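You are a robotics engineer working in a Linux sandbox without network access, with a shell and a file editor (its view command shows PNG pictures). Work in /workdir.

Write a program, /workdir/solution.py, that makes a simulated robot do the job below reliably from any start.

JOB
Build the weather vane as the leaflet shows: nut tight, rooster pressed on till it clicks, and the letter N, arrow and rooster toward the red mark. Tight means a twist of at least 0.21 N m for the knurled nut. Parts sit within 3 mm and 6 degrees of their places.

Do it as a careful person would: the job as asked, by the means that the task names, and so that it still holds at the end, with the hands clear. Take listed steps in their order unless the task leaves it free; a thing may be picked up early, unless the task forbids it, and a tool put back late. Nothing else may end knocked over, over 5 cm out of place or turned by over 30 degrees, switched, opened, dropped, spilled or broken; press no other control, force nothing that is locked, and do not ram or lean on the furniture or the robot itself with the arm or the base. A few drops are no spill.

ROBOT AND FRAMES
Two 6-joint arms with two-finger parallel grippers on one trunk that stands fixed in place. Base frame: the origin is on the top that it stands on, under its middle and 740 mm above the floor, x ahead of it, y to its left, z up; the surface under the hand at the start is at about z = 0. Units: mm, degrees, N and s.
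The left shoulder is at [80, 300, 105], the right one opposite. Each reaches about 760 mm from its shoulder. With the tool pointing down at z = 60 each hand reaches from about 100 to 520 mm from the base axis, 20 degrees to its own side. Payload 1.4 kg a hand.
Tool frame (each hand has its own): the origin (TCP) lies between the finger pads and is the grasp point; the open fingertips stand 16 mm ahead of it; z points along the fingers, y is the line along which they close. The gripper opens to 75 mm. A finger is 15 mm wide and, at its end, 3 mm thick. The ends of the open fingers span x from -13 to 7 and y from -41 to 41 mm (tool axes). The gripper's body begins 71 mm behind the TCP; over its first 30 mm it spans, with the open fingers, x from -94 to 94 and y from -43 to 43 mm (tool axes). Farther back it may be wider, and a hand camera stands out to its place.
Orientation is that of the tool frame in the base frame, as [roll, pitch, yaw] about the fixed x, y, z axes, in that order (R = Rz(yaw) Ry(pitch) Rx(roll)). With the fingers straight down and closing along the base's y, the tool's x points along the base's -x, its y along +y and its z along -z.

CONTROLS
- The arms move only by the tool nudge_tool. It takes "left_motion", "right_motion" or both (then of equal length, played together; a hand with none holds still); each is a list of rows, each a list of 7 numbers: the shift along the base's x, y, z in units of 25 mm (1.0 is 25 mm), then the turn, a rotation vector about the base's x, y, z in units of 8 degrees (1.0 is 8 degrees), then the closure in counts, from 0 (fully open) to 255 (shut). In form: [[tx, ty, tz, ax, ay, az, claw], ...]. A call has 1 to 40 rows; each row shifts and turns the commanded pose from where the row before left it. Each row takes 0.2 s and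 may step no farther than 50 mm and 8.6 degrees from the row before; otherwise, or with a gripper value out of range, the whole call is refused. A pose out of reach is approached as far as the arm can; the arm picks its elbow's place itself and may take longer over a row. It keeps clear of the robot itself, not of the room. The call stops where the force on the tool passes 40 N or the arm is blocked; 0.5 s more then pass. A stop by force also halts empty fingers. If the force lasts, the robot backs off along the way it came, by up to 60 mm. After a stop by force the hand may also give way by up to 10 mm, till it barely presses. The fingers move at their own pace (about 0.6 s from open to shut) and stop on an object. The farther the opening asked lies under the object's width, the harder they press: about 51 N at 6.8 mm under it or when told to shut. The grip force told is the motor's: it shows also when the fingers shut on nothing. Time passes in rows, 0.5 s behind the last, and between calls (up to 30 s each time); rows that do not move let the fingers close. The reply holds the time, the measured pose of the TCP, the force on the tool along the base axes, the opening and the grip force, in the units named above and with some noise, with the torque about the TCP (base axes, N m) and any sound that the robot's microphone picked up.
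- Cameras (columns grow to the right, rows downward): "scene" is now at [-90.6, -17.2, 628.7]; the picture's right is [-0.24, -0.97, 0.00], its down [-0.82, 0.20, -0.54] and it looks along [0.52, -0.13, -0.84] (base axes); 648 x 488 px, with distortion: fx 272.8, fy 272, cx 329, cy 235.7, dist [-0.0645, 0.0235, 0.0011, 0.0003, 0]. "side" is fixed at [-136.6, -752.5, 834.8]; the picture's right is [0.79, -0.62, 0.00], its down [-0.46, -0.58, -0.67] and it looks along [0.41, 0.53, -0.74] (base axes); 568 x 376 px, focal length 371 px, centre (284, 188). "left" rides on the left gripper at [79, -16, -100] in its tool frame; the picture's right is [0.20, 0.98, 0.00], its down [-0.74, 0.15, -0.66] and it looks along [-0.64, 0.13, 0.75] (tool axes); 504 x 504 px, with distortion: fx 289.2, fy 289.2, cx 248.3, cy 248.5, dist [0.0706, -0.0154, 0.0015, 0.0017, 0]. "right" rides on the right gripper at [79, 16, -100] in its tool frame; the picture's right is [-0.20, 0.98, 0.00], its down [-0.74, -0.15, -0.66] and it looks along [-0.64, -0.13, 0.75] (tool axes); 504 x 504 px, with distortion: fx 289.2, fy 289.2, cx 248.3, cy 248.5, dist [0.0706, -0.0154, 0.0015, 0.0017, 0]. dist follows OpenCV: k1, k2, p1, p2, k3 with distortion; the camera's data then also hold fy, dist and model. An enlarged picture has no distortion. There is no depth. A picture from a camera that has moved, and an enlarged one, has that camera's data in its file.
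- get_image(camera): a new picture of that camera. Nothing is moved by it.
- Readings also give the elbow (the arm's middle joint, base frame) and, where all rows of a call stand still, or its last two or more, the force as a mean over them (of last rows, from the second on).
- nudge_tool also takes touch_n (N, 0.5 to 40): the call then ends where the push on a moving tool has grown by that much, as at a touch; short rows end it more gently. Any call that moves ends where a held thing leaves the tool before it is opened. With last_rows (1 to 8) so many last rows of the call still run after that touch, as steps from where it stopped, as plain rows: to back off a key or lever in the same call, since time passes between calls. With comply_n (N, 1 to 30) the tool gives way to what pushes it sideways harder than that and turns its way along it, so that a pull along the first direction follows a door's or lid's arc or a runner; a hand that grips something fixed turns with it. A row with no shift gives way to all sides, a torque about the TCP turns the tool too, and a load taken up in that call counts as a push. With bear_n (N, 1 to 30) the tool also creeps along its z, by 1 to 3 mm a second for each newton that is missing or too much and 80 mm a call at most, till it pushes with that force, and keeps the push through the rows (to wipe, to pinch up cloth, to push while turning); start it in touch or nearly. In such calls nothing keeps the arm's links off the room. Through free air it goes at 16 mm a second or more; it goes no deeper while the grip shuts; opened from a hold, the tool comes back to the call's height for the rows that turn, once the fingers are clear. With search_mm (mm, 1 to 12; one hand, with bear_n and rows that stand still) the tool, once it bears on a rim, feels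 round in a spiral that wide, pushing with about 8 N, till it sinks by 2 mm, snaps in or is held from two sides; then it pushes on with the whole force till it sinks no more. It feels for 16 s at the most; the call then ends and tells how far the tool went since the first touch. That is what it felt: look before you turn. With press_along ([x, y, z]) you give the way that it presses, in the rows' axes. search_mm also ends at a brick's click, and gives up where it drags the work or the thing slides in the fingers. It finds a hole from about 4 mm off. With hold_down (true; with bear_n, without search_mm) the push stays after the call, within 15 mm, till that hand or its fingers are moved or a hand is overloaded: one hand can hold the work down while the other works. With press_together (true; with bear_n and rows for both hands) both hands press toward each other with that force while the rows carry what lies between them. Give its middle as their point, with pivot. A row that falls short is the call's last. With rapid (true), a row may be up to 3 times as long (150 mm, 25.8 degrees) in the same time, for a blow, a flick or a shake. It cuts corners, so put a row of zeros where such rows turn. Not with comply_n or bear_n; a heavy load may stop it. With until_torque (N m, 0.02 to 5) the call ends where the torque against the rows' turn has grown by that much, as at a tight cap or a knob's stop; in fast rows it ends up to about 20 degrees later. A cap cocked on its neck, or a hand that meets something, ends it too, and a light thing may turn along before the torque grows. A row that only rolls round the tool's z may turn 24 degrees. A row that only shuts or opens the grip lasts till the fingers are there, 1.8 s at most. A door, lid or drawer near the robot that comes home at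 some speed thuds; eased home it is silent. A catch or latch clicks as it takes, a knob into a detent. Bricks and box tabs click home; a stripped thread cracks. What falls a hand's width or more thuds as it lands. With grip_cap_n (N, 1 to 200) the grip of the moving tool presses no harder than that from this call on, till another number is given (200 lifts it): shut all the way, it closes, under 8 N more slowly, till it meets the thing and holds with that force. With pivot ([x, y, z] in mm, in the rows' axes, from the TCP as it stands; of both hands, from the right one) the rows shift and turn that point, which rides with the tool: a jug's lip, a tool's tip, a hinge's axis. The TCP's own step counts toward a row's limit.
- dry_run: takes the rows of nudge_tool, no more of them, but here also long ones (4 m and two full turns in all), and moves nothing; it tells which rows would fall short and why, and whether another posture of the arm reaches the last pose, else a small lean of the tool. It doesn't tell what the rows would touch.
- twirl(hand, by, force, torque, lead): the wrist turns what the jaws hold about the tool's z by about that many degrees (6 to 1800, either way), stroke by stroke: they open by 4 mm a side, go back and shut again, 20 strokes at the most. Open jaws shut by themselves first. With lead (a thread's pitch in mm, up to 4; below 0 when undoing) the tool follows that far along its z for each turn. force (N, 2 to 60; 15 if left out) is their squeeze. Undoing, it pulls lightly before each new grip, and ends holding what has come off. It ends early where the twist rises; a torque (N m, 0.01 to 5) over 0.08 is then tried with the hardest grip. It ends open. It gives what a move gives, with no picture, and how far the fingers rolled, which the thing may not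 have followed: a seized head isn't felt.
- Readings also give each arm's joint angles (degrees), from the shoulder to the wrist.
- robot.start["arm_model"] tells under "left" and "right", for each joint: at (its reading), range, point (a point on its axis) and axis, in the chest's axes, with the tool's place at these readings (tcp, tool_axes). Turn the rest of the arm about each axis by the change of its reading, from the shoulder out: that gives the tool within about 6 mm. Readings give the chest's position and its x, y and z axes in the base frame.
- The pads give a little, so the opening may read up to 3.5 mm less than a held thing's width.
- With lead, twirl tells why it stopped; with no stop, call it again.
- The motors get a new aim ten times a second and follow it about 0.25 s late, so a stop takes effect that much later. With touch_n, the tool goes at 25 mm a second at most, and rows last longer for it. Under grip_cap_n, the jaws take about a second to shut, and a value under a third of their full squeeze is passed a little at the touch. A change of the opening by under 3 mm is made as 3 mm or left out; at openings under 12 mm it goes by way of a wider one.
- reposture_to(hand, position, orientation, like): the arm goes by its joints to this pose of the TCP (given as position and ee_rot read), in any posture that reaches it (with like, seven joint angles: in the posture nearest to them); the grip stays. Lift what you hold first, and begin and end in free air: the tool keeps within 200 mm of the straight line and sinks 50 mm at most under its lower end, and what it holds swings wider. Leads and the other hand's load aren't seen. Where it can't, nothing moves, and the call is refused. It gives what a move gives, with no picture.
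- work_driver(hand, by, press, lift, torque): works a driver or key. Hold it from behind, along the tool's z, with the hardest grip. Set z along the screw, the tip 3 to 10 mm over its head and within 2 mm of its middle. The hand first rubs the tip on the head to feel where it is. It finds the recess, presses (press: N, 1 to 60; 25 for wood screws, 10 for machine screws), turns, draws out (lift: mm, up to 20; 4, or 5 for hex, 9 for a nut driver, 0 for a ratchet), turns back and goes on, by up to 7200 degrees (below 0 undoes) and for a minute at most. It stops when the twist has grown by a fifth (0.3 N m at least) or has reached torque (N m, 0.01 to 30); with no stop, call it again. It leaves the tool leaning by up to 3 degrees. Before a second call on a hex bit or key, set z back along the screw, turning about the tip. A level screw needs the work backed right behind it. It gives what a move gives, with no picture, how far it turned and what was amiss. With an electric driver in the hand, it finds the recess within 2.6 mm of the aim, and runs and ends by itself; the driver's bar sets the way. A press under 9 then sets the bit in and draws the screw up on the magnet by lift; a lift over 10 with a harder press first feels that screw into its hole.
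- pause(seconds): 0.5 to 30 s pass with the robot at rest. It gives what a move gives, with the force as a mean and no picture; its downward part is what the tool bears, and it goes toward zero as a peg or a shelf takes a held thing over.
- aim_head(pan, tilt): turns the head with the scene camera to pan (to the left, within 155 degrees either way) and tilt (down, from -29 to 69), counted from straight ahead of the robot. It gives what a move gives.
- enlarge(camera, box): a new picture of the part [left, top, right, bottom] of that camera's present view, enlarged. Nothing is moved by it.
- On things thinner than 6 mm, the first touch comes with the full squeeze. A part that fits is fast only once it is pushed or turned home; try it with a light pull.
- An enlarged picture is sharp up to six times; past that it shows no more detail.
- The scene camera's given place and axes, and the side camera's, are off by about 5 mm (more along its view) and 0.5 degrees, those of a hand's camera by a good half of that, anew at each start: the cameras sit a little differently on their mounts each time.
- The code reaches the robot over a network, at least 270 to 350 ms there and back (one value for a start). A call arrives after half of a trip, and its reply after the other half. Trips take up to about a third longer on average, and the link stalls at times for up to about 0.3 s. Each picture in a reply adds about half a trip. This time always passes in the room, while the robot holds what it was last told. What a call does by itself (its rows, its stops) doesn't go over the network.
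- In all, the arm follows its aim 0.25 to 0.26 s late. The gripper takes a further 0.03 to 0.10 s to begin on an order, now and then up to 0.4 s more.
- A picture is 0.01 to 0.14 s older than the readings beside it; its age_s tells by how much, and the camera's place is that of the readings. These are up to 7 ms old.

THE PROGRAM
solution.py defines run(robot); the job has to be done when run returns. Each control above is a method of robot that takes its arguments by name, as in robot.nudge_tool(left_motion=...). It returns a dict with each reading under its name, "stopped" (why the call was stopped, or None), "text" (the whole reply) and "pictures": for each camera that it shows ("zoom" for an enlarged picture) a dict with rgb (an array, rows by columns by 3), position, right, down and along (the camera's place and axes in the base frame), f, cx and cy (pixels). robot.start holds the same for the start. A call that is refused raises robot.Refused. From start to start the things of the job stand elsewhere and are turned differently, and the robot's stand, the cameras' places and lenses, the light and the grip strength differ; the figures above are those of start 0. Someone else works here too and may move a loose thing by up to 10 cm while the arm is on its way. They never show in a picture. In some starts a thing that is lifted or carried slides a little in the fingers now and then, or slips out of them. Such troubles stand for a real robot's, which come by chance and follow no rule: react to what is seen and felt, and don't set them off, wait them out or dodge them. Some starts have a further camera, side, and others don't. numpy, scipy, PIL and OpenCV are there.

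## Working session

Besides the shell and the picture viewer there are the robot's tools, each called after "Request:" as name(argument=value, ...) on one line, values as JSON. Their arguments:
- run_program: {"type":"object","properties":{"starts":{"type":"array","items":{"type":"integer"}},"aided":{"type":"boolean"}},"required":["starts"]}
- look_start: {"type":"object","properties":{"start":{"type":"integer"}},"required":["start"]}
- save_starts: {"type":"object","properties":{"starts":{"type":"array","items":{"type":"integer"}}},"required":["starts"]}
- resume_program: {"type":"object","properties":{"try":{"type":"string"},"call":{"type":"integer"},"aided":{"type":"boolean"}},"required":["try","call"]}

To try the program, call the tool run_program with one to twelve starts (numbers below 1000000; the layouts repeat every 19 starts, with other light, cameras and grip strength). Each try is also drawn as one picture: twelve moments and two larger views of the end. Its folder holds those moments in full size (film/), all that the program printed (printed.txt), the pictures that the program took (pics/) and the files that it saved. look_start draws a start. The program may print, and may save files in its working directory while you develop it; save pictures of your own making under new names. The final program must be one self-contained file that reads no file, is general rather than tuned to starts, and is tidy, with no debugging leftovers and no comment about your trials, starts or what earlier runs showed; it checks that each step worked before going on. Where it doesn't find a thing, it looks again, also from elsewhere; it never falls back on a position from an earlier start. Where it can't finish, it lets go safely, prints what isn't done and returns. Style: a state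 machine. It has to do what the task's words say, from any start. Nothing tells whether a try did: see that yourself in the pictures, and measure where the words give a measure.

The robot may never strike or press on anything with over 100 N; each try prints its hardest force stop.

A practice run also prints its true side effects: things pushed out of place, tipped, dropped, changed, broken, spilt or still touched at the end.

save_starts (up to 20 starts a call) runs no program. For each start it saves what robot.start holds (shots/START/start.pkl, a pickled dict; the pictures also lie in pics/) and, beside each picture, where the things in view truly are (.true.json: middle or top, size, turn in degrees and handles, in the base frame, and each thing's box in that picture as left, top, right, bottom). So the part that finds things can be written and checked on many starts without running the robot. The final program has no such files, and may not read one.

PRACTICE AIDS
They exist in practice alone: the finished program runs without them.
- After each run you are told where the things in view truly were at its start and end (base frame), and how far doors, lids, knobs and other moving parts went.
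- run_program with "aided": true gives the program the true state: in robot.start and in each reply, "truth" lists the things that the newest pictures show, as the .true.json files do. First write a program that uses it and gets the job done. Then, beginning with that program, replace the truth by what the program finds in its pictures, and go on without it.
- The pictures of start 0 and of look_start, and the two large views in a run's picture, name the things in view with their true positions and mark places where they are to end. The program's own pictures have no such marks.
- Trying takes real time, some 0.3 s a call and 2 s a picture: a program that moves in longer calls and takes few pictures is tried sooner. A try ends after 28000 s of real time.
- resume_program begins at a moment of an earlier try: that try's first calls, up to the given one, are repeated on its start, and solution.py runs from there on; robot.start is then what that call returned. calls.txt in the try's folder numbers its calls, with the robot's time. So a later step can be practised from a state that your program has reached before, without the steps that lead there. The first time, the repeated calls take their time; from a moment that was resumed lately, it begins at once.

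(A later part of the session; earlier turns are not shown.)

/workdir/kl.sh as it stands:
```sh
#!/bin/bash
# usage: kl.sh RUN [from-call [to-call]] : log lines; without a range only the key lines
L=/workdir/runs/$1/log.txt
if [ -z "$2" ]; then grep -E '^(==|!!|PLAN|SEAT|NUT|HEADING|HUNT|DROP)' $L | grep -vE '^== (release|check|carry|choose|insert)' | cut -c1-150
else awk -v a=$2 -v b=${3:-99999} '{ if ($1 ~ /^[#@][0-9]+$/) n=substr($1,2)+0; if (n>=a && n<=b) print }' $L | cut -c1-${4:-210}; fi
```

```bash
cd /workdir && cat dev/harness.py dev/sim.py dev/sim2.py dev/ed.py dev/lint.py dev/sol_dev.py dev/t2.py; ls runs | tail -8; du -sh runs; df -h /workdir | tail -1
```

```text
"""Logging, overlays and checkpoints for practice runs."""
from sim2 import *
import lib,sys,os,re
class Proxy:
    def __init__(s,robot,n=0): s.r=robot;s.n=n;s.start=robot.start;s.Refused=robot.Refused;s.last=None;s.verbose=False;s.truth={}
    def __getattr__(s,name):
        def call(**kw):
            r=getattr(s.r,name)(**kw);s.n+=1
            for t in r.get('truth') or []: s.truth[TN.get(t['name'],t['name'])]=t
            if name=='nudge_tool':
                s.last=r;h='left' if 'left_motion' in kw else 'right';rows=np.array(kw[h+'_motion']);opt={k:v for k,v in kw.items() if 'motion' not in k}
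                extra=r['text'].split('\n')
                extra=' | '.join(l for l in extra if not l.startswith(('left_','right_','t:','chest','head')) and 'joints allow' not in l)
                LOG('#%d t%.1f %s n%d d%s c%d %s -> p%s F%s M%s gap%.1f/%.0f %s'%(s.n,r['t'],h[0],len(rows),np.round(rows[:,:6].sum(0)*[25,25,25,8,8,8],1),rows[-1,6],opt or '',r[h+'_position'],r.get(h+'_mean force') or r[h+'_contact_force'],r[h+'_torque'],r[h+'_finger_gap'],r[h+'_finger_force'],extra))
            return r
        return call
def LOG(*a):
    with open('log.txt','a') as f: print(re.sub(' +',' ',' '.join(map(str,a))),file=f)
def overlay(view,shape,where,faces,col,im,k=1):
    e=Edges(view,shape,where,faces,1500)
    for u in e.pixels:
        u=(u+0.5)*k-0.5;cv2.circle(im,(int(u[0]*16),int(u[1]*16)),7,col,-1,cv2.LINE_AA,4)
_M=lib.Match.__init__
CUR={'robot':None}
def _match(self,view,shape,expected,covariance,faces,*a,**k):
    t0=time.process_time();_M(self,view,shape,expected,covariance,faces,*a,**k)
    if CUR['robot'] is None: return
    name=next((n for n,s in SHAPES.items() if s is shape),'other');n=CUR['robot'].n
    if not hasattr(view,'im'): view.im=(255*(view.rgb[...,::-1]/255.)**0.75).astype(np.uint8)
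    overlay(view,shape,self.pose,faces,(0,255,0) if self.found>0.55 else (0,0,255),view.im)
    os.makedirs('ov',exist_ok=True);cv2.imwrite('ov/%04d.jpg'%n,view.im,[1,90])
    if self.count:
        os.makedirs('m',exist_ok=True)
        if not os.path.exists('m/%04d.png'%n): cv2.imwrite('m/%04d.png'%n,view.rgb[...,::-1])
        near=faces[(faces[...,2].min(1)<expected[2,3]+150)].astype(np.float32)
        pickle.dump(dict(focal=view.focal,centre=view.centre,name=name,expected=expected,covariance=covariance,faces=near,pose=self.pose,found=self.found),open('m/%04d_%s.pkl'%(n,name),'wb'))
    if self.count: LOG('   @%d %-10s found %.2f n%d off%s sd%s cpu%.1f'%(n,name,self.found,self.count,np.round(difference(self.pose,expected),1),np.round(np.sqrt(np.diag(covariance)),1),time.process_time()-t0))
lib.Match.__init__=_match
def begin(robot,n=0):
    p=CUR['robot']=Proxy(robot,n);return p
def checkpoint(rig,tag,**more):
    r=rig.robot;rig.robot=None
    pickle.dump((rig,r.n,more),open('ck_%s.pkl'%tag.replace(' ','_'),'wb'));rig.robot=r;LOG('== checkpoint',tag,'call',r.n);print('ck',tag,r.n,end='; ')
def restore(robot,path):
    rig,n,more=pickle.load(open(path,'rb'));rig.robot=begin(robot,n)
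    for t in rig.things.values():
        t.shape=SHAPES[t.name]
        if not hasattr(t,'entry'): t.entry=PART[t.name].entry if t.parent else 0
    for a in rig.arms.values():
        if not hasattr(a,'aim'): a.aim=a.read
    return rig,more
def which_start():
    return int(os.path.basename(os.getcwd()).split('start')[1].split('_')[0])

def load_match(f):
    d=pickle.load(open(f,'rb'));rgb=cv2.imread(f[:f.rindex('/')+5]+'.png')[...,::-1]
    d['view']=View(dict(right=(1,0,0),down=(0,1,0),along=(0,0,1),position=(0,0,0),f=d['focal'][0],fy=d['focal'][1],cx=d['centre'][0]+.5,cy=d['centre'][1]+.5,rgb=rgb));d['file']=f
    return d


STATES='wake survey choose find offer_arrow pick carry set_down insert click release check tighten point finish recover give_up inspect_all hand_over'.split()
def _wrap(name):
    f=getattr(lib.Job,name)
    @functools.wraps(f)
    def g(self):
        r=self.rig.robot;part=self.todo[0].name if self.todo else '-'
        LOG('== %s %s call %d t%.0f real%.0f'%(name,part,r.n,r.last['t'] if r.last else 0,time.time()-T0))
        if name in('choose','tighten','point','recover','insert','finish'):
            self.rig.robot=None;pickle.dump((self,name,r.n),open('ck_%04d_%s_%s.pkl'%(r.n,name,part.replace(' ','')),'wb'));self.rig.robot=r
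        try: nxt=f(self)
        except Exception as e:
            LOG('!! TROUBLE',name,part,'call',r.n,repr(e));raise
        if name=='check': LOG('SEAT',part,difference(self.rig.things[part].relative(),self.leg.berth.seat))
        return nxt
    setattr(lib.Job,name,g)
T0=time.time()
lib.MOST_TRIES=9
for _n in STATES:
    if hasattr(lib.Job,_n): _wrap(_n)
def _log_fn(name,after):
    f=getattr(lib,name)
    def g(*a,**k):
        v=f(*a,**k);after(v,*a,**k);return v
    setattr(lib,name,g)
_log_fn('inspect',lambda v,rig,leg,c:LOG('OFF',leg.arm.load.name,difference(inverse(leg.berth.pose()@spin(leg.turn))@leg.arm.load.pose(),np.eye(4)),'grip',difference(leg.arm.load.relative()@leg.hold.tool,np.eye(4))))
def _plan(l): LOG('PLAN',l.hold.name,l.arm.hand,'tilt',tilt_of(l.hold),'w',l.hold.width,'cost %.1f'%l.cost,'turn',l.turn,'skew',l.side and l.side[1],'->',l.berth.host and l.berth.host.name,'final' if l.berth.final else 'aloft' if l.berth.aloft else 'rest',l.berth.place()[:3,3].round())
_log_fn('reach_for',lambda *a:None)
_rf=lib.reach_for
def _reach(rig,thing,leg): _plan(leg);return _rf(rig,thing,leg)
lib.reach_for=_reach
_log_fn('plan_placing',lambda v,*a:_plan(v))
_log_fn('lay',lambda v,rig,cam,part,spot:LOG('HUNT lay',cam.name,'call',rig.robot.n,spot.round(),'%.2f'%v[0],*(() if v[1] is None else (v[1][:3,3].round(),'up',v[1][2,:3],'yaw %.0f'%heading(v[1])))))
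_log_fn('make_sure',lambda v,rig,part,w:LOG('HUNT sure',v,rig.things[part.name].pose()[:3,3].round(1),'up',rig.things[part.name].pose()[2,:3],'low %.1f'%rig.things[part.name].points()[:,2].min()))
_log_fn('look_at_load',lambda v,rig,arm:LOG('LOAD',v,rig.belief[arm.load.name]))
_log_fn('plan_strokes',lambda v,rig:LOG('PLAN strokes',v[0].hand,tilt_of(v[1]),v[2:]))
_log_fn('arrow_heading',lambda v,rig:LOG('HEADING %.1f'%v))
def _wl(name):
    f=getattr(lib.Wrench,name)
    def g(s,*a):
        v=f(s,*a);LOG('NUT',name,v,s.nut.relative()[:3,3],'Mz %.2f'%s.arm.torque[2]);return v
    setattr(lib.Wrench,name,g)
_wl('look');_wl('pull')
def devrun(robot,ck=None,only=None):
    if ck:
        job,name,n=pickle.load(open(ck,'rb'));job.rig.robot=begin(robot,n)
        for t in job.rig.things.values(): t.shape=SHAPES[t.name]
        job.todo=[PARTS[p.name] for p in job.todo]
        for k,v in dict(tries=0,shunned=[],hitches=0,spot=None).items():
            if not hasattr(job,k): setattr(job,k,v)
        if not hasattr(job.rig,'clicked'): job.rig.clicked=False
        job.home=job.choose
    else: job,name=lib.Job(begin(robot)),'wake'
    if only: job.todo=[PARTS[n] for n in only]
    try: job.run(getattr(job,name))
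    except Exception:
        import traceback;print(traceback.format_exc()[-1500:]);LOG(traceback.format_exc())
    print('calls',job.rig.robot.n,'real %d'%(time.time()-T0))
"""Offline stand-in: a rig with true things and parked arms."""
from devrob import *
import time
PART=PARTS
BASES={0:(340,-102,-85),1:(332,-150,-85),2:(392,2,-95),3:(416,-146,-40),4:(392,-298,-90),5:(348,-250,-90),6:(388,-194,-90),7:(380,202,-90),8:(396,-102,-90),9:(396,-98,-90),10:(388,-102,-90),11:(332,-142,-90),12:(396,50,-90),13:(384,-90,-90),14:(396,-10,-90),15:(396,2,-90),16:(384,2,-90),17:(380,-102,-90),18:(388,-190,-90)}
def true_pose(n,t):
    F=pose(rz(t['yaw']),[*t['centre'][:2],t['foot_top_z'][0]])
    return F@{'mast':shift(z=32),'rooster':shift(8.5,0,12),'arrow':shift(-6.7),'can':shift(x=70),'leaflet':shift(y=-90),**{k:shift(z=13) for k in 'SNWE'}}.get(n,np.eye(4))
def add(rig,n,F,parent=None,spread=ON_TABLE):
    t=rig.things[n];t.put(parent,F,spread,0 if parent is None else PART[n].entry);return t
def from_truth(rig,s):
    T=truth0(s)
    for n,t in T.items():
        if n not in SLOTS: add(rig,n,true_pose(n,t))
    for n in SLOTS: add(rig,n,SLOTS[n],rig.things['holder'],(.5,.5,.4,1.2,1.2,1.5))
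    b=BASES[s%19];add(rig,'base',pose(rz(b[2]),(b[0],b[1],0)))
    for n,t in rig.things.items():
        if n not in OBSTACLES and n not in SLOTS and t.known(): rig.fence.admit(t.pose()[:3,3])
class R0: pass
def offline(s):
    r=R0();r.start=pickle.load(open(f'/workdir/shots/{s}/start.pkl','rb'));rig=Rig(r);from_truth(rig,s)
    for h,a in rig.arms.items(): a.set_read(forward(h,[-SIDE[h]*45,-25,92,70,0,0]))
    return rig
def goal_berth(rig,p):
    turns={t:abs(wrap(t))/200 for t in ANY_TURN} if p.name in('arrow','rooster') else dict.fromkeys(p.same,0)
    return Berth(rig.things[p.host],p.seat,p.entry,turns,True)
if __name__=='__main__':
    import sys
    for s in map(int,sys.argv[1:]) if sys.argv[1:] else range(19):
        rig=offline(s);o=[];t0=time.time()
        for p in PARTS.values():
            th=rig.things[p.name];t=p.name[:3]+':'
            for n in range(3):
                try: pl=plan_leg(rig,p,goal_berth(rig,p),[rig.things['arrow']]*(p.name=='rooster'))
                except Trouble: t+='NONE';break
                t+='%s%d/%.1f%s'%(pl.arm.hand[0].upper()+('e' if p.host=='cross' and pl.hold.width>9 else ''),pl.hold.tilt,pl.cost-pl.berth.shortfall(pl.hold)/25,'@%d'%pl.turn if p.name in('arrow','rooster') and pl.turn else '')
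                th.put(pl.berth.host,pl.berth.seat@spin(pl.turn),ON_TABLE,pl.berth.entry)
                if pl.berth.final: break
                t+='>'
            o.append(t);th.put(rig.things[p.host],p.seat,ON_TABLE)
        print(s,' '.join(o),'%.1fs'%(time.time()-t0),flush=True)
from sim import *
def tilt_of(h): return round(np.arctan2(-h.tool[2,0],-h.tool[2,2])/DEG)
def rest_arms(rig):
    for h,a in rig.arms.items(): a.set_read(forward(h,[-SIDE[h]*45,-25,92,70,0,0]));a.load=None;a.gap=75
import lib
def follow(rig,p,n=5):
    th=rig.things[p.name];t=''
    job=Job.__new__(Job);job.rig=rig;job.todo=[p];job.shunned=[]
    def fake(rig,wanted,slack): a=rig.things['arrow'];a.anchor=a.anchor@spin(wanted-arrow_heading(rig))
    for n in range(n):
        if p.name=='rooster' and not isinstance(th.parent,Arm):
            old,lib.swing=lib.swing,fake;job.offer_arrow();lib.swing=old
        pl=job.way().next_leg(job.goal())
        if not pl: t+='NONE';break
        t+='%s%d/%.1f%s'%(pl.arm.hand[0].upper()+('e' if p.host=='cross' and pl.hold.width>9 else ''),tilt_of(pl.hold),pl.cost-pl.berth.shortfall(pl.hold)/25,'@%d'%(pl.turn if p.name=='arrow' else arrow_heading(rig)) if p.name in('arrow','rooster') and pl.berth.final else '')
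        if pl.side[1]: t+='s%d'%pl.side[1]
        rest_arms(rig)
        if pl.berth.aloft:
            pl.arm.set_read(shift(z=HOVER)@pl.berth.place()@pl.hold.tool);pl.arm.gap=pl.hold.width;pl.arm.load=th
            th.put(pl.arm,inverse(pl.hold.tool),ON_TABLE/8);t+='~'
        else:
            th.put(pl.berth.host,pl.berth.seat@spin(pl.turn)@pl.berth.rest,ON_TABLE,pl.berth.entry)
            if pl.berth.final: break
            t+='>' if lean(pl.berth.rest)<5 else '_'
    else: t+='LOOP'
    rest_arms(rig)
    return t
if __name__=='__main__':
    import sys
    only=[a for a in sys.argv[1:] if not a.isdigit()];ss=[int(a) for a in sys.argv[1:] if a.isdigit()]
    for s in ss or range(19):
        rig=offline(s);o=[];t0=time.time()
        for p in PARTS.values():
            if not only or p.name in only: o.append(p.name[:3]+':'+follow(rig,p))
            rig.things[p.name].put(rig.things[p.host],p.seat,ON_TABLE)
        print(s,' '.join(o),'%.1fs'%(time.time()-t0),flush=True)
import glob
def sub(f,a,b):
    f=glob.glob('/workdir/src/'+f+'*')[0] if '/' not in f else f
    s=open(f).read();assert s.count(a)==1,(f,a,s.count(a));open(f,'w').write(s.replace(a,b))
def cut(f,a,z,b):
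    """replace from a up to (not including) z"""
    f=glob.glob('/workdir/src/'+f+'*')[0] if '/' not in f else f
    s=open(f).read();assert s.count(a)==1,(f,a,s.count(a));i=s.index(a);j=s.index(z,i+1) if z else len(s);open(f,'w').write(s[:i]+b+s[j:])
import ast,builtins,glob
src=''.join(open(f).read() for f in sorted(glob.glob('/workdir/src/s*.py')))
t=ast.parse(src);defined=set(dir(builtins));tops=set()
for n in ast.walk(t):
    if isinstance(n,(ast.FunctionDef,ast.ClassDef)): defined.add(n.name);tops.add(n.name)
    elif isinstance(n,ast.arg): defined.add(n.arg)
    elif isinstance(n,ast.Name) and isinstance(n.ctx,ast.Store): defined.add(n.id);tops|={n.id} if n.id.isupper() else set()
    elif isinstance(n,ast.alias): defined.add((n.asname or n.name).split('.')[0])
    elif isinstance(n,ast.ExceptHandler) and n.name: defined.add(n.name)
used={n.id for n in ast.walk(t) if isinstance(n,ast.Name) and isinstance(n.ctx,ast.Load)}|{n.attr for n in ast.walk(t) if isinstance(n,ast.Attribute)}
print('undefined',{n.id for n in ast.walk(t) if isinstance(n,ast.Name)}-defined,'unused',{n for n in tops-used if n[:2]!='__'},'lines',src.count('\n'),'long',sum(len(l)>130 for l in src.split('\n')))
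import sys;sys.path.insert(0,'/workdir/dev')
from harness import *
def run(robot):
    devrun(robot)
from sim2 import *
import sys,time
# offline fallen-part planning: random poses
rng=np.random.default_rng(int(sys.argv[1]))
for name in sys.argv[2:]:
    p=PARTS[name];o=[];t0=time.time()
    for k in range(8):
        s=int(rng.integers(19));rig=offline(s)
        for q in PARTS.values():
            if q is p: break
            rig.things[q.name].put(rig.things[q.host],q.seat,ON_TABLE)
        th=rig.things[name];solids=rig.solids(th)+STAND
        while True:
            spot=np.r_[rig.things['base'].pose()[:2,3]+rng.normal(size=2)*170,0]
            F=pose(rz(rng.uniform(0,360)),spot)@p.rests[rng.integers(len(p.rests))]
            if min(so.distance(carry(F,th.shape.hull())).min() for so in solids)>8 and 100<spot[0]<600: break
        th.put(None,F,ON_TABLE);t1=time.time()
        r=follow(rig,p);o.append('%d(%d,%d,%d):%s[%ds]'%(s,*spot[:2],lean(F),r,time.time()-t1))
    print(name,' '.join(o),flush=True)
027_start12
027_start15
028_start26
028_start41
029_start9
030_start3
031_start26
031_start41
3.4G	runs
/dev/vda        252G  5.2G   77G   7% /
```

```bash
cd /workdir && grep -h "out of reach" runs/0[23]*/log.txt | cut -c1-420 | head -20; grep -h -o "gap[0-9./]* .*" runs/0[23]*/log.txt | sed 's/^gap[0-9./]* //; s/[0-9.-]\+/N/g' | sort | uniq -c | sort -rn | head -30
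```

```text
#214 t353.7 r n12 d[ 37.7 25.9 -106.9 0.8 -0.2 -0.1] c89 -> p[253.3, -281.9, 87.5] F[-0.2, -0.1, 0.5] M[-0.01, 0.03, 0.01] gap49.1/0 right hand out of reach, approached as far as the arm can: row 8 (row 8: the arm would meet the robot's body; short by 6.0 mm and 0.0 degrees)
#395 t675.1 r n10 d[ 6.1 -7.5 -88. -0.1 0.3 0. ] c69 -> p[230.2, -425.1, 81.8] F[0.2, 1.4, 0.7] M[0.02, -0.02, 0.01] gap54.8/0 right hand out of reach, approached as far as the arm can: row 7 (row 7: the arm would meet the robot's body; short by 11.0 mm and 0.0 degrees)
#188 t370.2 r n18 d[-120.3 -462.1 2.9 1.6 2.6 -47.6] c0 -> p[331.1, -264.3, 297.0] F[-0.8, -0.3, -2.9] M[0.0, -0.05, 0.01] gap75.0/0 right hand out of reach, approached as far as the arm can: row 9 (row 9: joint 4 at its end (1 is at the shoulder); short by 8.0 mm and 1.0 degrees)
#2 t5.1 l n12 d[-20. -0. 137.9 -0.4 -35.3 -0.2] c0 -> p[151.1, 538.9, 195.3] F[0.5, 0.0, -1.3] M[0.01, 0.04, 0.04] gap75.0/0 left hand out of reach, approached as far as the arm can: row 6 (row 6: joint 4 at its end (1 is at the shoulder); short by 7.0 mm and 1.0 degrees)
#73 t166.4 r n13 d[ 56.4 16.3 -115.3 -0.6 -1.6 -0.4] c78 -> p[181.4, -163.2, 52.0] F[-1.1, -0.4, 6.6] M[-0.21, 0.79, 0.09] gap51.5/0 right hand out of reach, approached as far as the arm can: row 12 (row 12: the arm would meet the robot's body; short by 4.0 mm and 0.0 degrees)
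#75 t168.1 r n5 d[ 21.3 3.3 -24.7 -0.1 -0.2 0.4] c78 -> p[181.4, -163.3, 51.9] F[-0.4, 1.2, 7.4] M[-0.18, 0.84, 0.12] gap51.5/0 right hand out of reach, approached as far as the arm can: row 1 (row 1: the arm would meet the robot's body; short by 3.0 mm and 0.0 degrees)
#76 t169.1 r n5 d[ 21.3 3.3 -23.4 -0.1 -0.2 0.3] c78 -> p[181.4, -163.3, 51.9] F[0.0, -1.6, 5.9] M[-0.22, 0.85, 0.09] gap51.5/0 right hand out of reach, approached as far as the arm can: row 1 (row 1: the arm would meet the robot's body; short by 3.0 mm and 0.0 degrees)
#82 t195.3 r n13 d[ 56.3 15.2 -116.3 -0.5 -0.9 0.7] c78 -> p[180.2, -166.6, 51.7] F[-0.2, 0.3, -0.2] M[0.03, 0.01, 0.01] gap51.5/0 right hand out of reach, approached as far as the arm can: row 12 (row 12: the arm would meet the robot's body; short by 6.0 mm and 0.0 degrees)
#84 t197.1 r n5 d[ 22.3 7. -23.8 0.2 -0.9 -0. ] c78 -> p[180.3, -166.6, 51.8] F[-1.4, -0.8, -0.3] M[0.0, 0.01, -0.01] gap51.5/0 right hand out of reach, approached as far as the arm can: row 2 (row 2: the arm would meet the robot's body; short by 7.0 mm and 0.0 degrees)
#85 t198.2 r n5 d[ 22.3 7.3 -22.7 0.2 -0.8 -0.1] c78 -> p[180.3, -166.5, 51.8] F[-1.4, -1.0, -0.8] M[0.01, 0.0, 0.0] gap51.5/0 right hand out of reach, approached as far as the arm can: row 1 (row 1: the arm would meet the robot's body; short by 4.0 mm and 0.0 degrees)
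#117 t295.9 l n40 d[-39.7 631.2 172.1 -54.6 27.9 205.8] c0 -> p[334.3, 311.8, 385.1] F[0.7, 1.0, 2.6] M[0.03, 0.0, 0.01] gap75.0/0 left hand out of reach, approached as far as the arm can: row 17 (row 17: joint 4 at its end (1 is at the shoulder); short by 23.0 mm and 5.0 degrees)
#120 t302.0 r n7 d[ 36.4 9.5 -39.2 0.5 -1.5 -0. ] c78 -> p[57.5, -166.9, 77.6] F[-0.4, -0.1, 0.0] M[-0.03, 0.01, -0.04] gap51.8/0 right hand out of reach, approached as far as the arm can: row 2 (row 2: the arm would meet the robot's body; short by 6.0 mm and 0.0 degrees)
#122 t303.6 r n9 d[ 50.4 15.2 -52.7 0.4 -1.5 0.3] c78 -> p[58.4, -166.7, 77.5] F[-1.2, 0.0, 0.7] M[-0.03, 0.01, -0.01] gap51.8/0 right hand out of reach, approached as far as the arm can: row 1 (row 1: the arm would meet the robot's body; short by 3.0 mm and 0.0 degrees)
#123 t304.6 r n7 d[ 49.5 15.1 -51.3 0.4 -1.5 0.2] c78 -> p[58.5, -166.7, 77.5] F[-1.0, -0.1, 0.2] M[0.0, 0.04, -0.01] gap51.8/0 right hand out of reach, approached as far as the arm can: row 1 (row 1: the arm would meet the robot's body; short by 5.0 mm and 0.0 degrees)
#124 t306.3 r n12 d[-49.4 -15.1 51.3 -0.4 1.5 -0.2] c78 -> p[48.4, -169.2, 88.5] F[-0.1, -1.0, -1.2] M[0.02, -0.01, 0.0] gap51.8/0 right hand out of reach, approached as far as the arm can: row 4 (row 4: joint 4, 6 at its end (1 is at the shoulder); short by 6.0 mm and 0.0 degrees)
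#125 t307.9 l n40 d[ 198.6 -209.1 102.8 -5.1 -23.2 -93.2] c0 -> p[344.7, 298.8, 389.8] F[-0.9, -0.5, -3.6] M[0.0, -0.02, 0.0] gap75.0/0 left hand out of reach, approached as far as the arm can: row 4 (row 4: joint 4 at its end (1 is at the shoulder); short by 8.0 mm and 3.0 degrees)
#166 t327.8 l n40 d[-188.3 352.1 488.1 -59. 0.7 170.6] c153 -> p[287.8, 322.0, 221.1] F[-0.8, 0.2, -1.4] M[0.0, -0.02, 0.03] gap30.2/0 left hand out of reach, approached as far as the arm can: row 11 (row 11: joint 4 at its end (1 is at the shoulder); short by 17.0 mm and 3.0 degrees)
#170 t337.6 l n4 d[ 5.5 -2.6 34.5 -0. 0. 0. ] c153 -> p[220.1, 167.8, 89.6] F[-1.5, 0.0, -0.8] M[0.0, 0.01, 0.02] gap30.2/0 left hand out of reach, approached as far as the arm can: row 4 (row 4: joint 4 at its end (1 is at the shoulder); short by 6.0 mm and 0.0 degrees) | stops so far: 1, the hardest at 73 N
   2752 
    620 stops so far: N, the hardest at N N
     12 stops so far: N, the hardest at N N | stopped in row N (right hand): the force on the tool passed its limit at N N (the readings are from after the stop); the commanded pose is now the measured one
     11 right hand out of reach, approached as far as the arm can: row N (row N: the arm would meet the robot's body; short by N mm and N degrees)
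      4 left hand out of reach, approached as far as the arm can: row N (row N: joint N at its end (N is at the shoulder); short by N mm and N degrees)
      3 stopped in row N (right hand): the force on the tool changed by as much as was asked; the commanded pose now lies on the row's line, as far along as the tool got
      3 heard: snap
      2 stopped in row N (right hand): the torque grew by the amount asked; the commanded pose is now the measured one
      1 stops so far: N, the hardest at N N | stopped in row N (right hand): the torque grew by the amount asked; the commanded pose is now the measured one
      1 stops so far: N, the hardest at N N | stopped in row N (left hand): the force on the tool passed its limit at N N (the readings are from after the stop); the commanded pose is now the measured one
      1 right hand out of reach, approached as far as the arm can: row N (row N: joint N, N at its end (N is at the shoulder); short by N mm and N degrees)
      1 right hand out of reach, approached as far as the arm can: row N (row N: joint N at its end (N is at the shoulder); short by N mm and N degrees)
      1 left hand out of reach, approached as far as the arm can: row N (row N: joint N at its end (N is at the shoulder); short by N mm and N degrees) | stops so far: N, the hardest at N N
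      1 heard: thud, thud | stopped in row N (right hand): the held thing left the tool; the commanded pose is now the measured one
      1 heard: thud | stopped in row N (right hand): the held thing left the tool; the commanded pose is now the measured one
```

```bash
cd /workdir && ./kl.sh 031_start41 | head -120
```

```text
== wake mast call 0 t0 real0
== survey mast call 2 t6 real3
== pick mast call 41 t69 real57
PLAN mast right tilt 64 w 12 cost 0.2 turn 90 skew 0 -> base final [ 415. -156. 56.]
PLAN mast right tilt 65 w 12 cost 0.1 turn 90 skew None -> base final [ 413. -157. 55.]
SEAT mast [-0.24 0.5 -0.34 -0.17 0.05 0.43]
== pick sleeve call 67 t119 real102
PLAN sleeve right tilt 42 w 28 cost 4.1 turn 75 skew 0 -> mast final [ 414. -156. 60.]
PLAN sleeve right tilt 42 w 28 cost 3.6 turn 60 skew None -> mast final [ 415. -156. 60.]
SEAT sleeve [-0.03 -0.03 0.37 0.21 -0.13 -0. ]
== pick large ball call 96 t191 real174
PLAN large ball right tilt 50 w 56 cost 2.1 turn 60 skew 0 -> mast final [ 414. -156. 85.]
PLAN large ball right tilt 50 w 56 cost 1.9 turn 60 skew None -> mast final [ 414. -154. 85.]
SEAT large ball [-0.04 -0.02 -0.57 0.19 -0.15 -0.15]
== pick cross call 128 t254 real235
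PLAN cross right tilt 38 w 24.8 cost 0.4 turn 90 skew 0 -> mast final [ 415. -155. 136.]
PLAN cross right tilt 38 w 24.8 cost 0.3 turn 90 skew None -> mast final [ 415. -155. 136.]
SEAT cross [-0.12 0.03 -0.23 -0.04 1.17 -0.32]
== pick S call 163 t314 real301
PLAN S left tilt 56 w 6 cost 0.8 turn 0 skew 0 -> cross final [355. -93. 155.]
!! TROUBLE pick S call 167 Trouble('the left arm stopped in row 20 (left hand): the force on the tool passed its limit at 73 N (the readings are from 
== recover S call 167 t332 real315
== pick S call 169 t335 real317
PLAN S left tilt 16 w 6 cost 2.4 turn 0 skew 0 -> holder rest [279. 27. 44.]
PLAN S left tilt 16 w 6 cost 0.0 turn 0 skew None -> holder rest [279. 28. 44.]
SEAT S [-0. -0.48 0.32 0.99 -0.67 -0.55]
== pick S call 197 t381 real374
PLAN S left tilt 36 w 6 cost 0.1 turn 0 skew 0 -> cross final [356. -94. 154.]
PLAN S left tilt 36 w 6 cost 0.0 turn 0 skew None -> cross final [356. -94. 154.]
SEAT S [ 0.11 -0.3 0.01 -0.9 -1.1 -0.62]
== pick N call 229 t430 real428
PLAN N right tilt 32 w 30 cost 1.4 turn 0 skew 0 -> cross final [ 474. -217. 157.]
PLAN N right tilt 32 w 30 cost 0.1 turn 0 skew None -> cross final [ 474. -217. 157.]
SEAT N [-0.23 -0.01 -0.01 0.04 0.59 -1.13]
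== pick W call 258 t484 real479
PLAN W right tilt 32 w 6 cost 0.4 turn 180 skew 0 -> cross final [476. -96. 153.]
PLAN W right tilt 31 w 6 cost 0.0 turn 180 skew None -> cross final [476. -96. 153.]
SEAT W [ 0.07 -0.03 -0.16 0.13 -1.01 -0.91]
== pick E call 301 t551 real554
PLAN E right tilt 20 w 6 cost 1.4 turn 0 skew 0 -> cross final [ 356. -215. 155.]
PLAN E right tilt 20 w 6 cost 0.4 turn 0 skew None -> cross final [ 356. -215. 155.]
SEAT E [-0.04 0.52 -0.28 -0.3 -0.11 0.03]
== pick small ball call 331 t605 real609
PLAN small ball right tilt 34 w 40 cost 0.1 turn 75 skew 0 -> mast final [ 417. -155. 160.]
PLAN small ball right tilt 34 w 40 cost 0.0 turn 75 skew None -> mast final [ 417. -155. 160.]
SEAT small ball [-0.09 -0.22 0.08 -0.39 -0.84 -1.46]
== pick nut call 363 t661 real664
PLAN nut right tilt 34 w 30.7 cost 0.1 turn 75 skew 0 -> mast final [ 416. -157. 198.]
PLAN nut right tilt 34 w 30.7 cost 0.0 turn 75 skew None -> mast final [ 416. -157. 198.]
SEAT nut [ 0.01 -0.06 0.89 -0.06 -0.49 0. ]
== tighten nut call 390 t714 real713
PLAN strokes right 50 (125.0, 15.0)
NUT look True [ -0.07 -0.01 143.06] Mz 0.00
NUT look True [ 0.04 0.02 143.28] Mz -0.01
NUT look True [ 0.31 0.21 141.4 ] Mz 0.00
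NUT look True [ -0.14 0.3 139.42] Mz 0.00
NUT look True [ 0.14 -0.02 138.13] Mz -0.02
NUT look True [ 0.05 -0.06 135.69] Mz -0.06
NUT look True [ 0.28 -0.05 135.4 ] Mz 0.00
NUT pull 0.29 [ 0.28 -0.05 135.4 ] Mz 0.12
NUT look True [ 0.22 0.39 135.83] Mz -0.04
NUT pull 0.39 [ 0.22 0.39 135.83] Mz 0.32
== pick arrow call 512 t1028 real1096
PLAN arrow right tilt 38 w 21.7 cost 0.9 turn 270 skew 0 -> mast final [ 416. -155. 206.]
PLAN arrow right tilt 38 w 21.7 cost 0.5 turn 270 skew None -> mast final [ 416. -155. 205.]
SEAT arrow [ 0.12 0.09 -0.39 -0.27 0.13 -86.13]
== offer_arrow rooster call 541 t1080 real1154
HEADING -91.0
HEADING -91.0
== pick rooster call 541 t1080 real1155
PLAN rooster right tilt 48 w 8 cost 0.7 turn 0 skew 0 -> arrow final [ 416. -155. 251.]
!! TROUBLE pick rooster call 545 Trouble('the rooster is not where it was')
== recover rooster call 545 t1094 real1165
== find rooster call 547 t1098 real1166
HUNT lay right call 564 [180. 113. 26.] 0.00
HUNT lay scene call 567 [180. 113. 26.] 0.14 [149. 157. 19.] up [ 0.09 -1. -0.01] yaw -123
HUNT lay scene call 570 [180. 113. 26.] 0.15 [247. 88. 21.] up [ 0.1 -0.96 -0.28] yaw 25
HUNT lay scene call 573 [180. 113. 26.] 0.26 [284. 116. 21.] up [ 0.34 -0.93 -0.11] yaw 64
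HUNT lay scene call 577 [180. 113. 26.] 0.14 [231. 80. 21.] up [-0.01 -1. 0.01] yaw 29
HUNT lay scene call 580 [180. 113. 26.] 0.18 [243. 86. 23.] up [ 0.07 -0.98 -0.17] yaw 37
HUNT lay scene call 583 [180. 113. 26.] 0.15 [174. 125. 23.] up [ 0.18 -0.98 -0.04] yaw -112
HUNT lay scene call 588 [180. 113. 26.] 0.15 [235. 75. 17.] up [-0.19 -0.98 0.01] yaw 25
HUNT lay right call 615 [163. 194. 6.] 0.26 [180. 115. -3.] up [ 0.04 -0.99 -0.11] yaw 6
HUNT lay right call 616 [137. 215. 6.] 0.17 [113. 237. 5.] up [ 0. -1. -0.01] yaw 20
HUNT lay right call 617 [197. 168. 6.] 0.17 [187. 195. 4.] up [-0.05 0.99 0.1 ] yaw 26
HUNT lay right call 626 [173. 235. 6.] 0.20 [119. 331. 3.] up [ 0.03 -1. 0.01] yaw -146
HUNT lay right call 627 [157. 262. 6.] 0.20 [128. 339. 2.] up [ 0.01 -1. -0.02] yaw -158
HUNT lay right call 628 [189. 211. 6.] 0.21 [173. 149. 0.] up [ 0.31 -0.94 -0.17] yaw -3
!! TROUBLE find rooster call 637 Trouble('the rooster is nowhere to be seen')
== recover rooster call 637 t1285 real1309
== find rooster call 639 t1288 real1310
HUNT lay right call 653 [180. 113. 26.] 0.00
HUNT lay scene call 656 [180. 113. 26.] 0.15 [154. 152. 21.] up [-0.13 -0.99 -0.09] yaw -119
HUNT lay scene call 659 [180. 113. 26.] 0.15 [279. 118. 27.] up [-0.12 -0.99 -0. ] yaw 64
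HUNT lay scene call 662 [180. 113. 26.] 0.21 [283. 108. 25.] up [ 0.39 -0.92 -0.06] yaw 62
HUNT lay scene call 666 [180. 113. 26.] 0.16 [235. 75. 16.] up [-0.13 -0.99 -0.01] yaw 25
HUNT lay scene call 669 [180. 113. 26.] 0.18 [244. 87. 20.] up [ 0.07 -0.98 -0.19] yaw 36
HUNT lay scene call 672 [180. 113. 26.] 0.15 [169. 125. 25.] up [-0.21 -0.98 -0.02] yaw -109
HUNT lay scene call 677 [180. 113. 26.] 0.15 [234. 76. 24.] up [ 0.15 -0.99 0.03] yaw 32
HUNT lay right call 704 [165. 193. 6.] 0.15 [129. 222. 0.] up [-0.13 -0.99 0.01] yaw -152
HUNT lay right call 705 [137. 213. 6.] 0.15 [127. 235. -0.] up [ 0. -1. 0.06] yaw 43
HUNT lay right call 706 [199. 169. 6.] 0.18 [187. 203. 4.] up [-0.2 0.97 0.14] yaw 22
HUNT lay right call 715 [174. 235. 6.] 0.20 [120. 323. 6.] up [ 0.07 -1. -0.02] yaw -145
HUNT lay right call 716 [155. 262. 6.] 0.20 [122. 321. 5.] up [ 0.08 -1. 0.01] yaw -147
HUNT lay right call 717 [192. 210. 6.] 0.16 [207. 240. -1.] up [ 0.09 1. -0.01] yaw -125
!! TROUBLE find rooster call 726 Trouble('the rooster is nowhere to be seen')
== recover rooster call 726 t1469 real1444
== find rooster call 728 t1472 real1445
HUNT lay right call 742 [180. 113. 26.] 0.00
HUNT lay scene call 745 [180. 113. 26.] 0.16 [234. 75. 20.] up [-0.2 -0.98 -0.02] yaw 25
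HUNT lay scene call 748 [180. 113. 26.] 0.18 [155. 151. 19.] up [-0.14 -0.98 -0.12] yaw -131
HUNT lay scene call 751 [180. 113. 26.] 0.16 [290. 109. 25.] up [ 0.02 -1. 0.07] yaw 65
HUNT lay scene call 755 [180. 113. 26.] 0.13 [135. 163. 27.] up [-0.1 0.99 0.04] yaw 63
HUNT lay scene call 758 [180. 113. 26.] 0.16 [227. 80. 24.] up [-0.01 -0.97 -0.24] yaw 18
HUNT lay scene call 761 [180. 113. 26.] 0.15 [178. 124. 17.] up [ 0.15 -0.98 -0.12] yaw -109
HUNT lay scene call 766 [180. 113. 26.] 0.13 [239. 77. 14.] up [ 0.23 -0.97 0.02] yaw 31
HUNT lay right call 793 [165. 192. 6.] 0.19 [207. 123. -11.] up [0.26 0.96 0.1 ] yaw -144
HUNT lay right call 794 [138. 212. 6.] 0.17 [123. 228. 5.] up [ 0.1 -0.99 -0. ] yaw 37
HUNT lay right call 795 [198. 168. 6.] 0.19 [185. 198. 8.] up [-0.22 0.97 0.14] yaw 21
HUNT lay right call 804 [174. 238. 6.] 0.22 [122. 328. 3.] up [ 0.06 -1. 0.01] yaw -146
```

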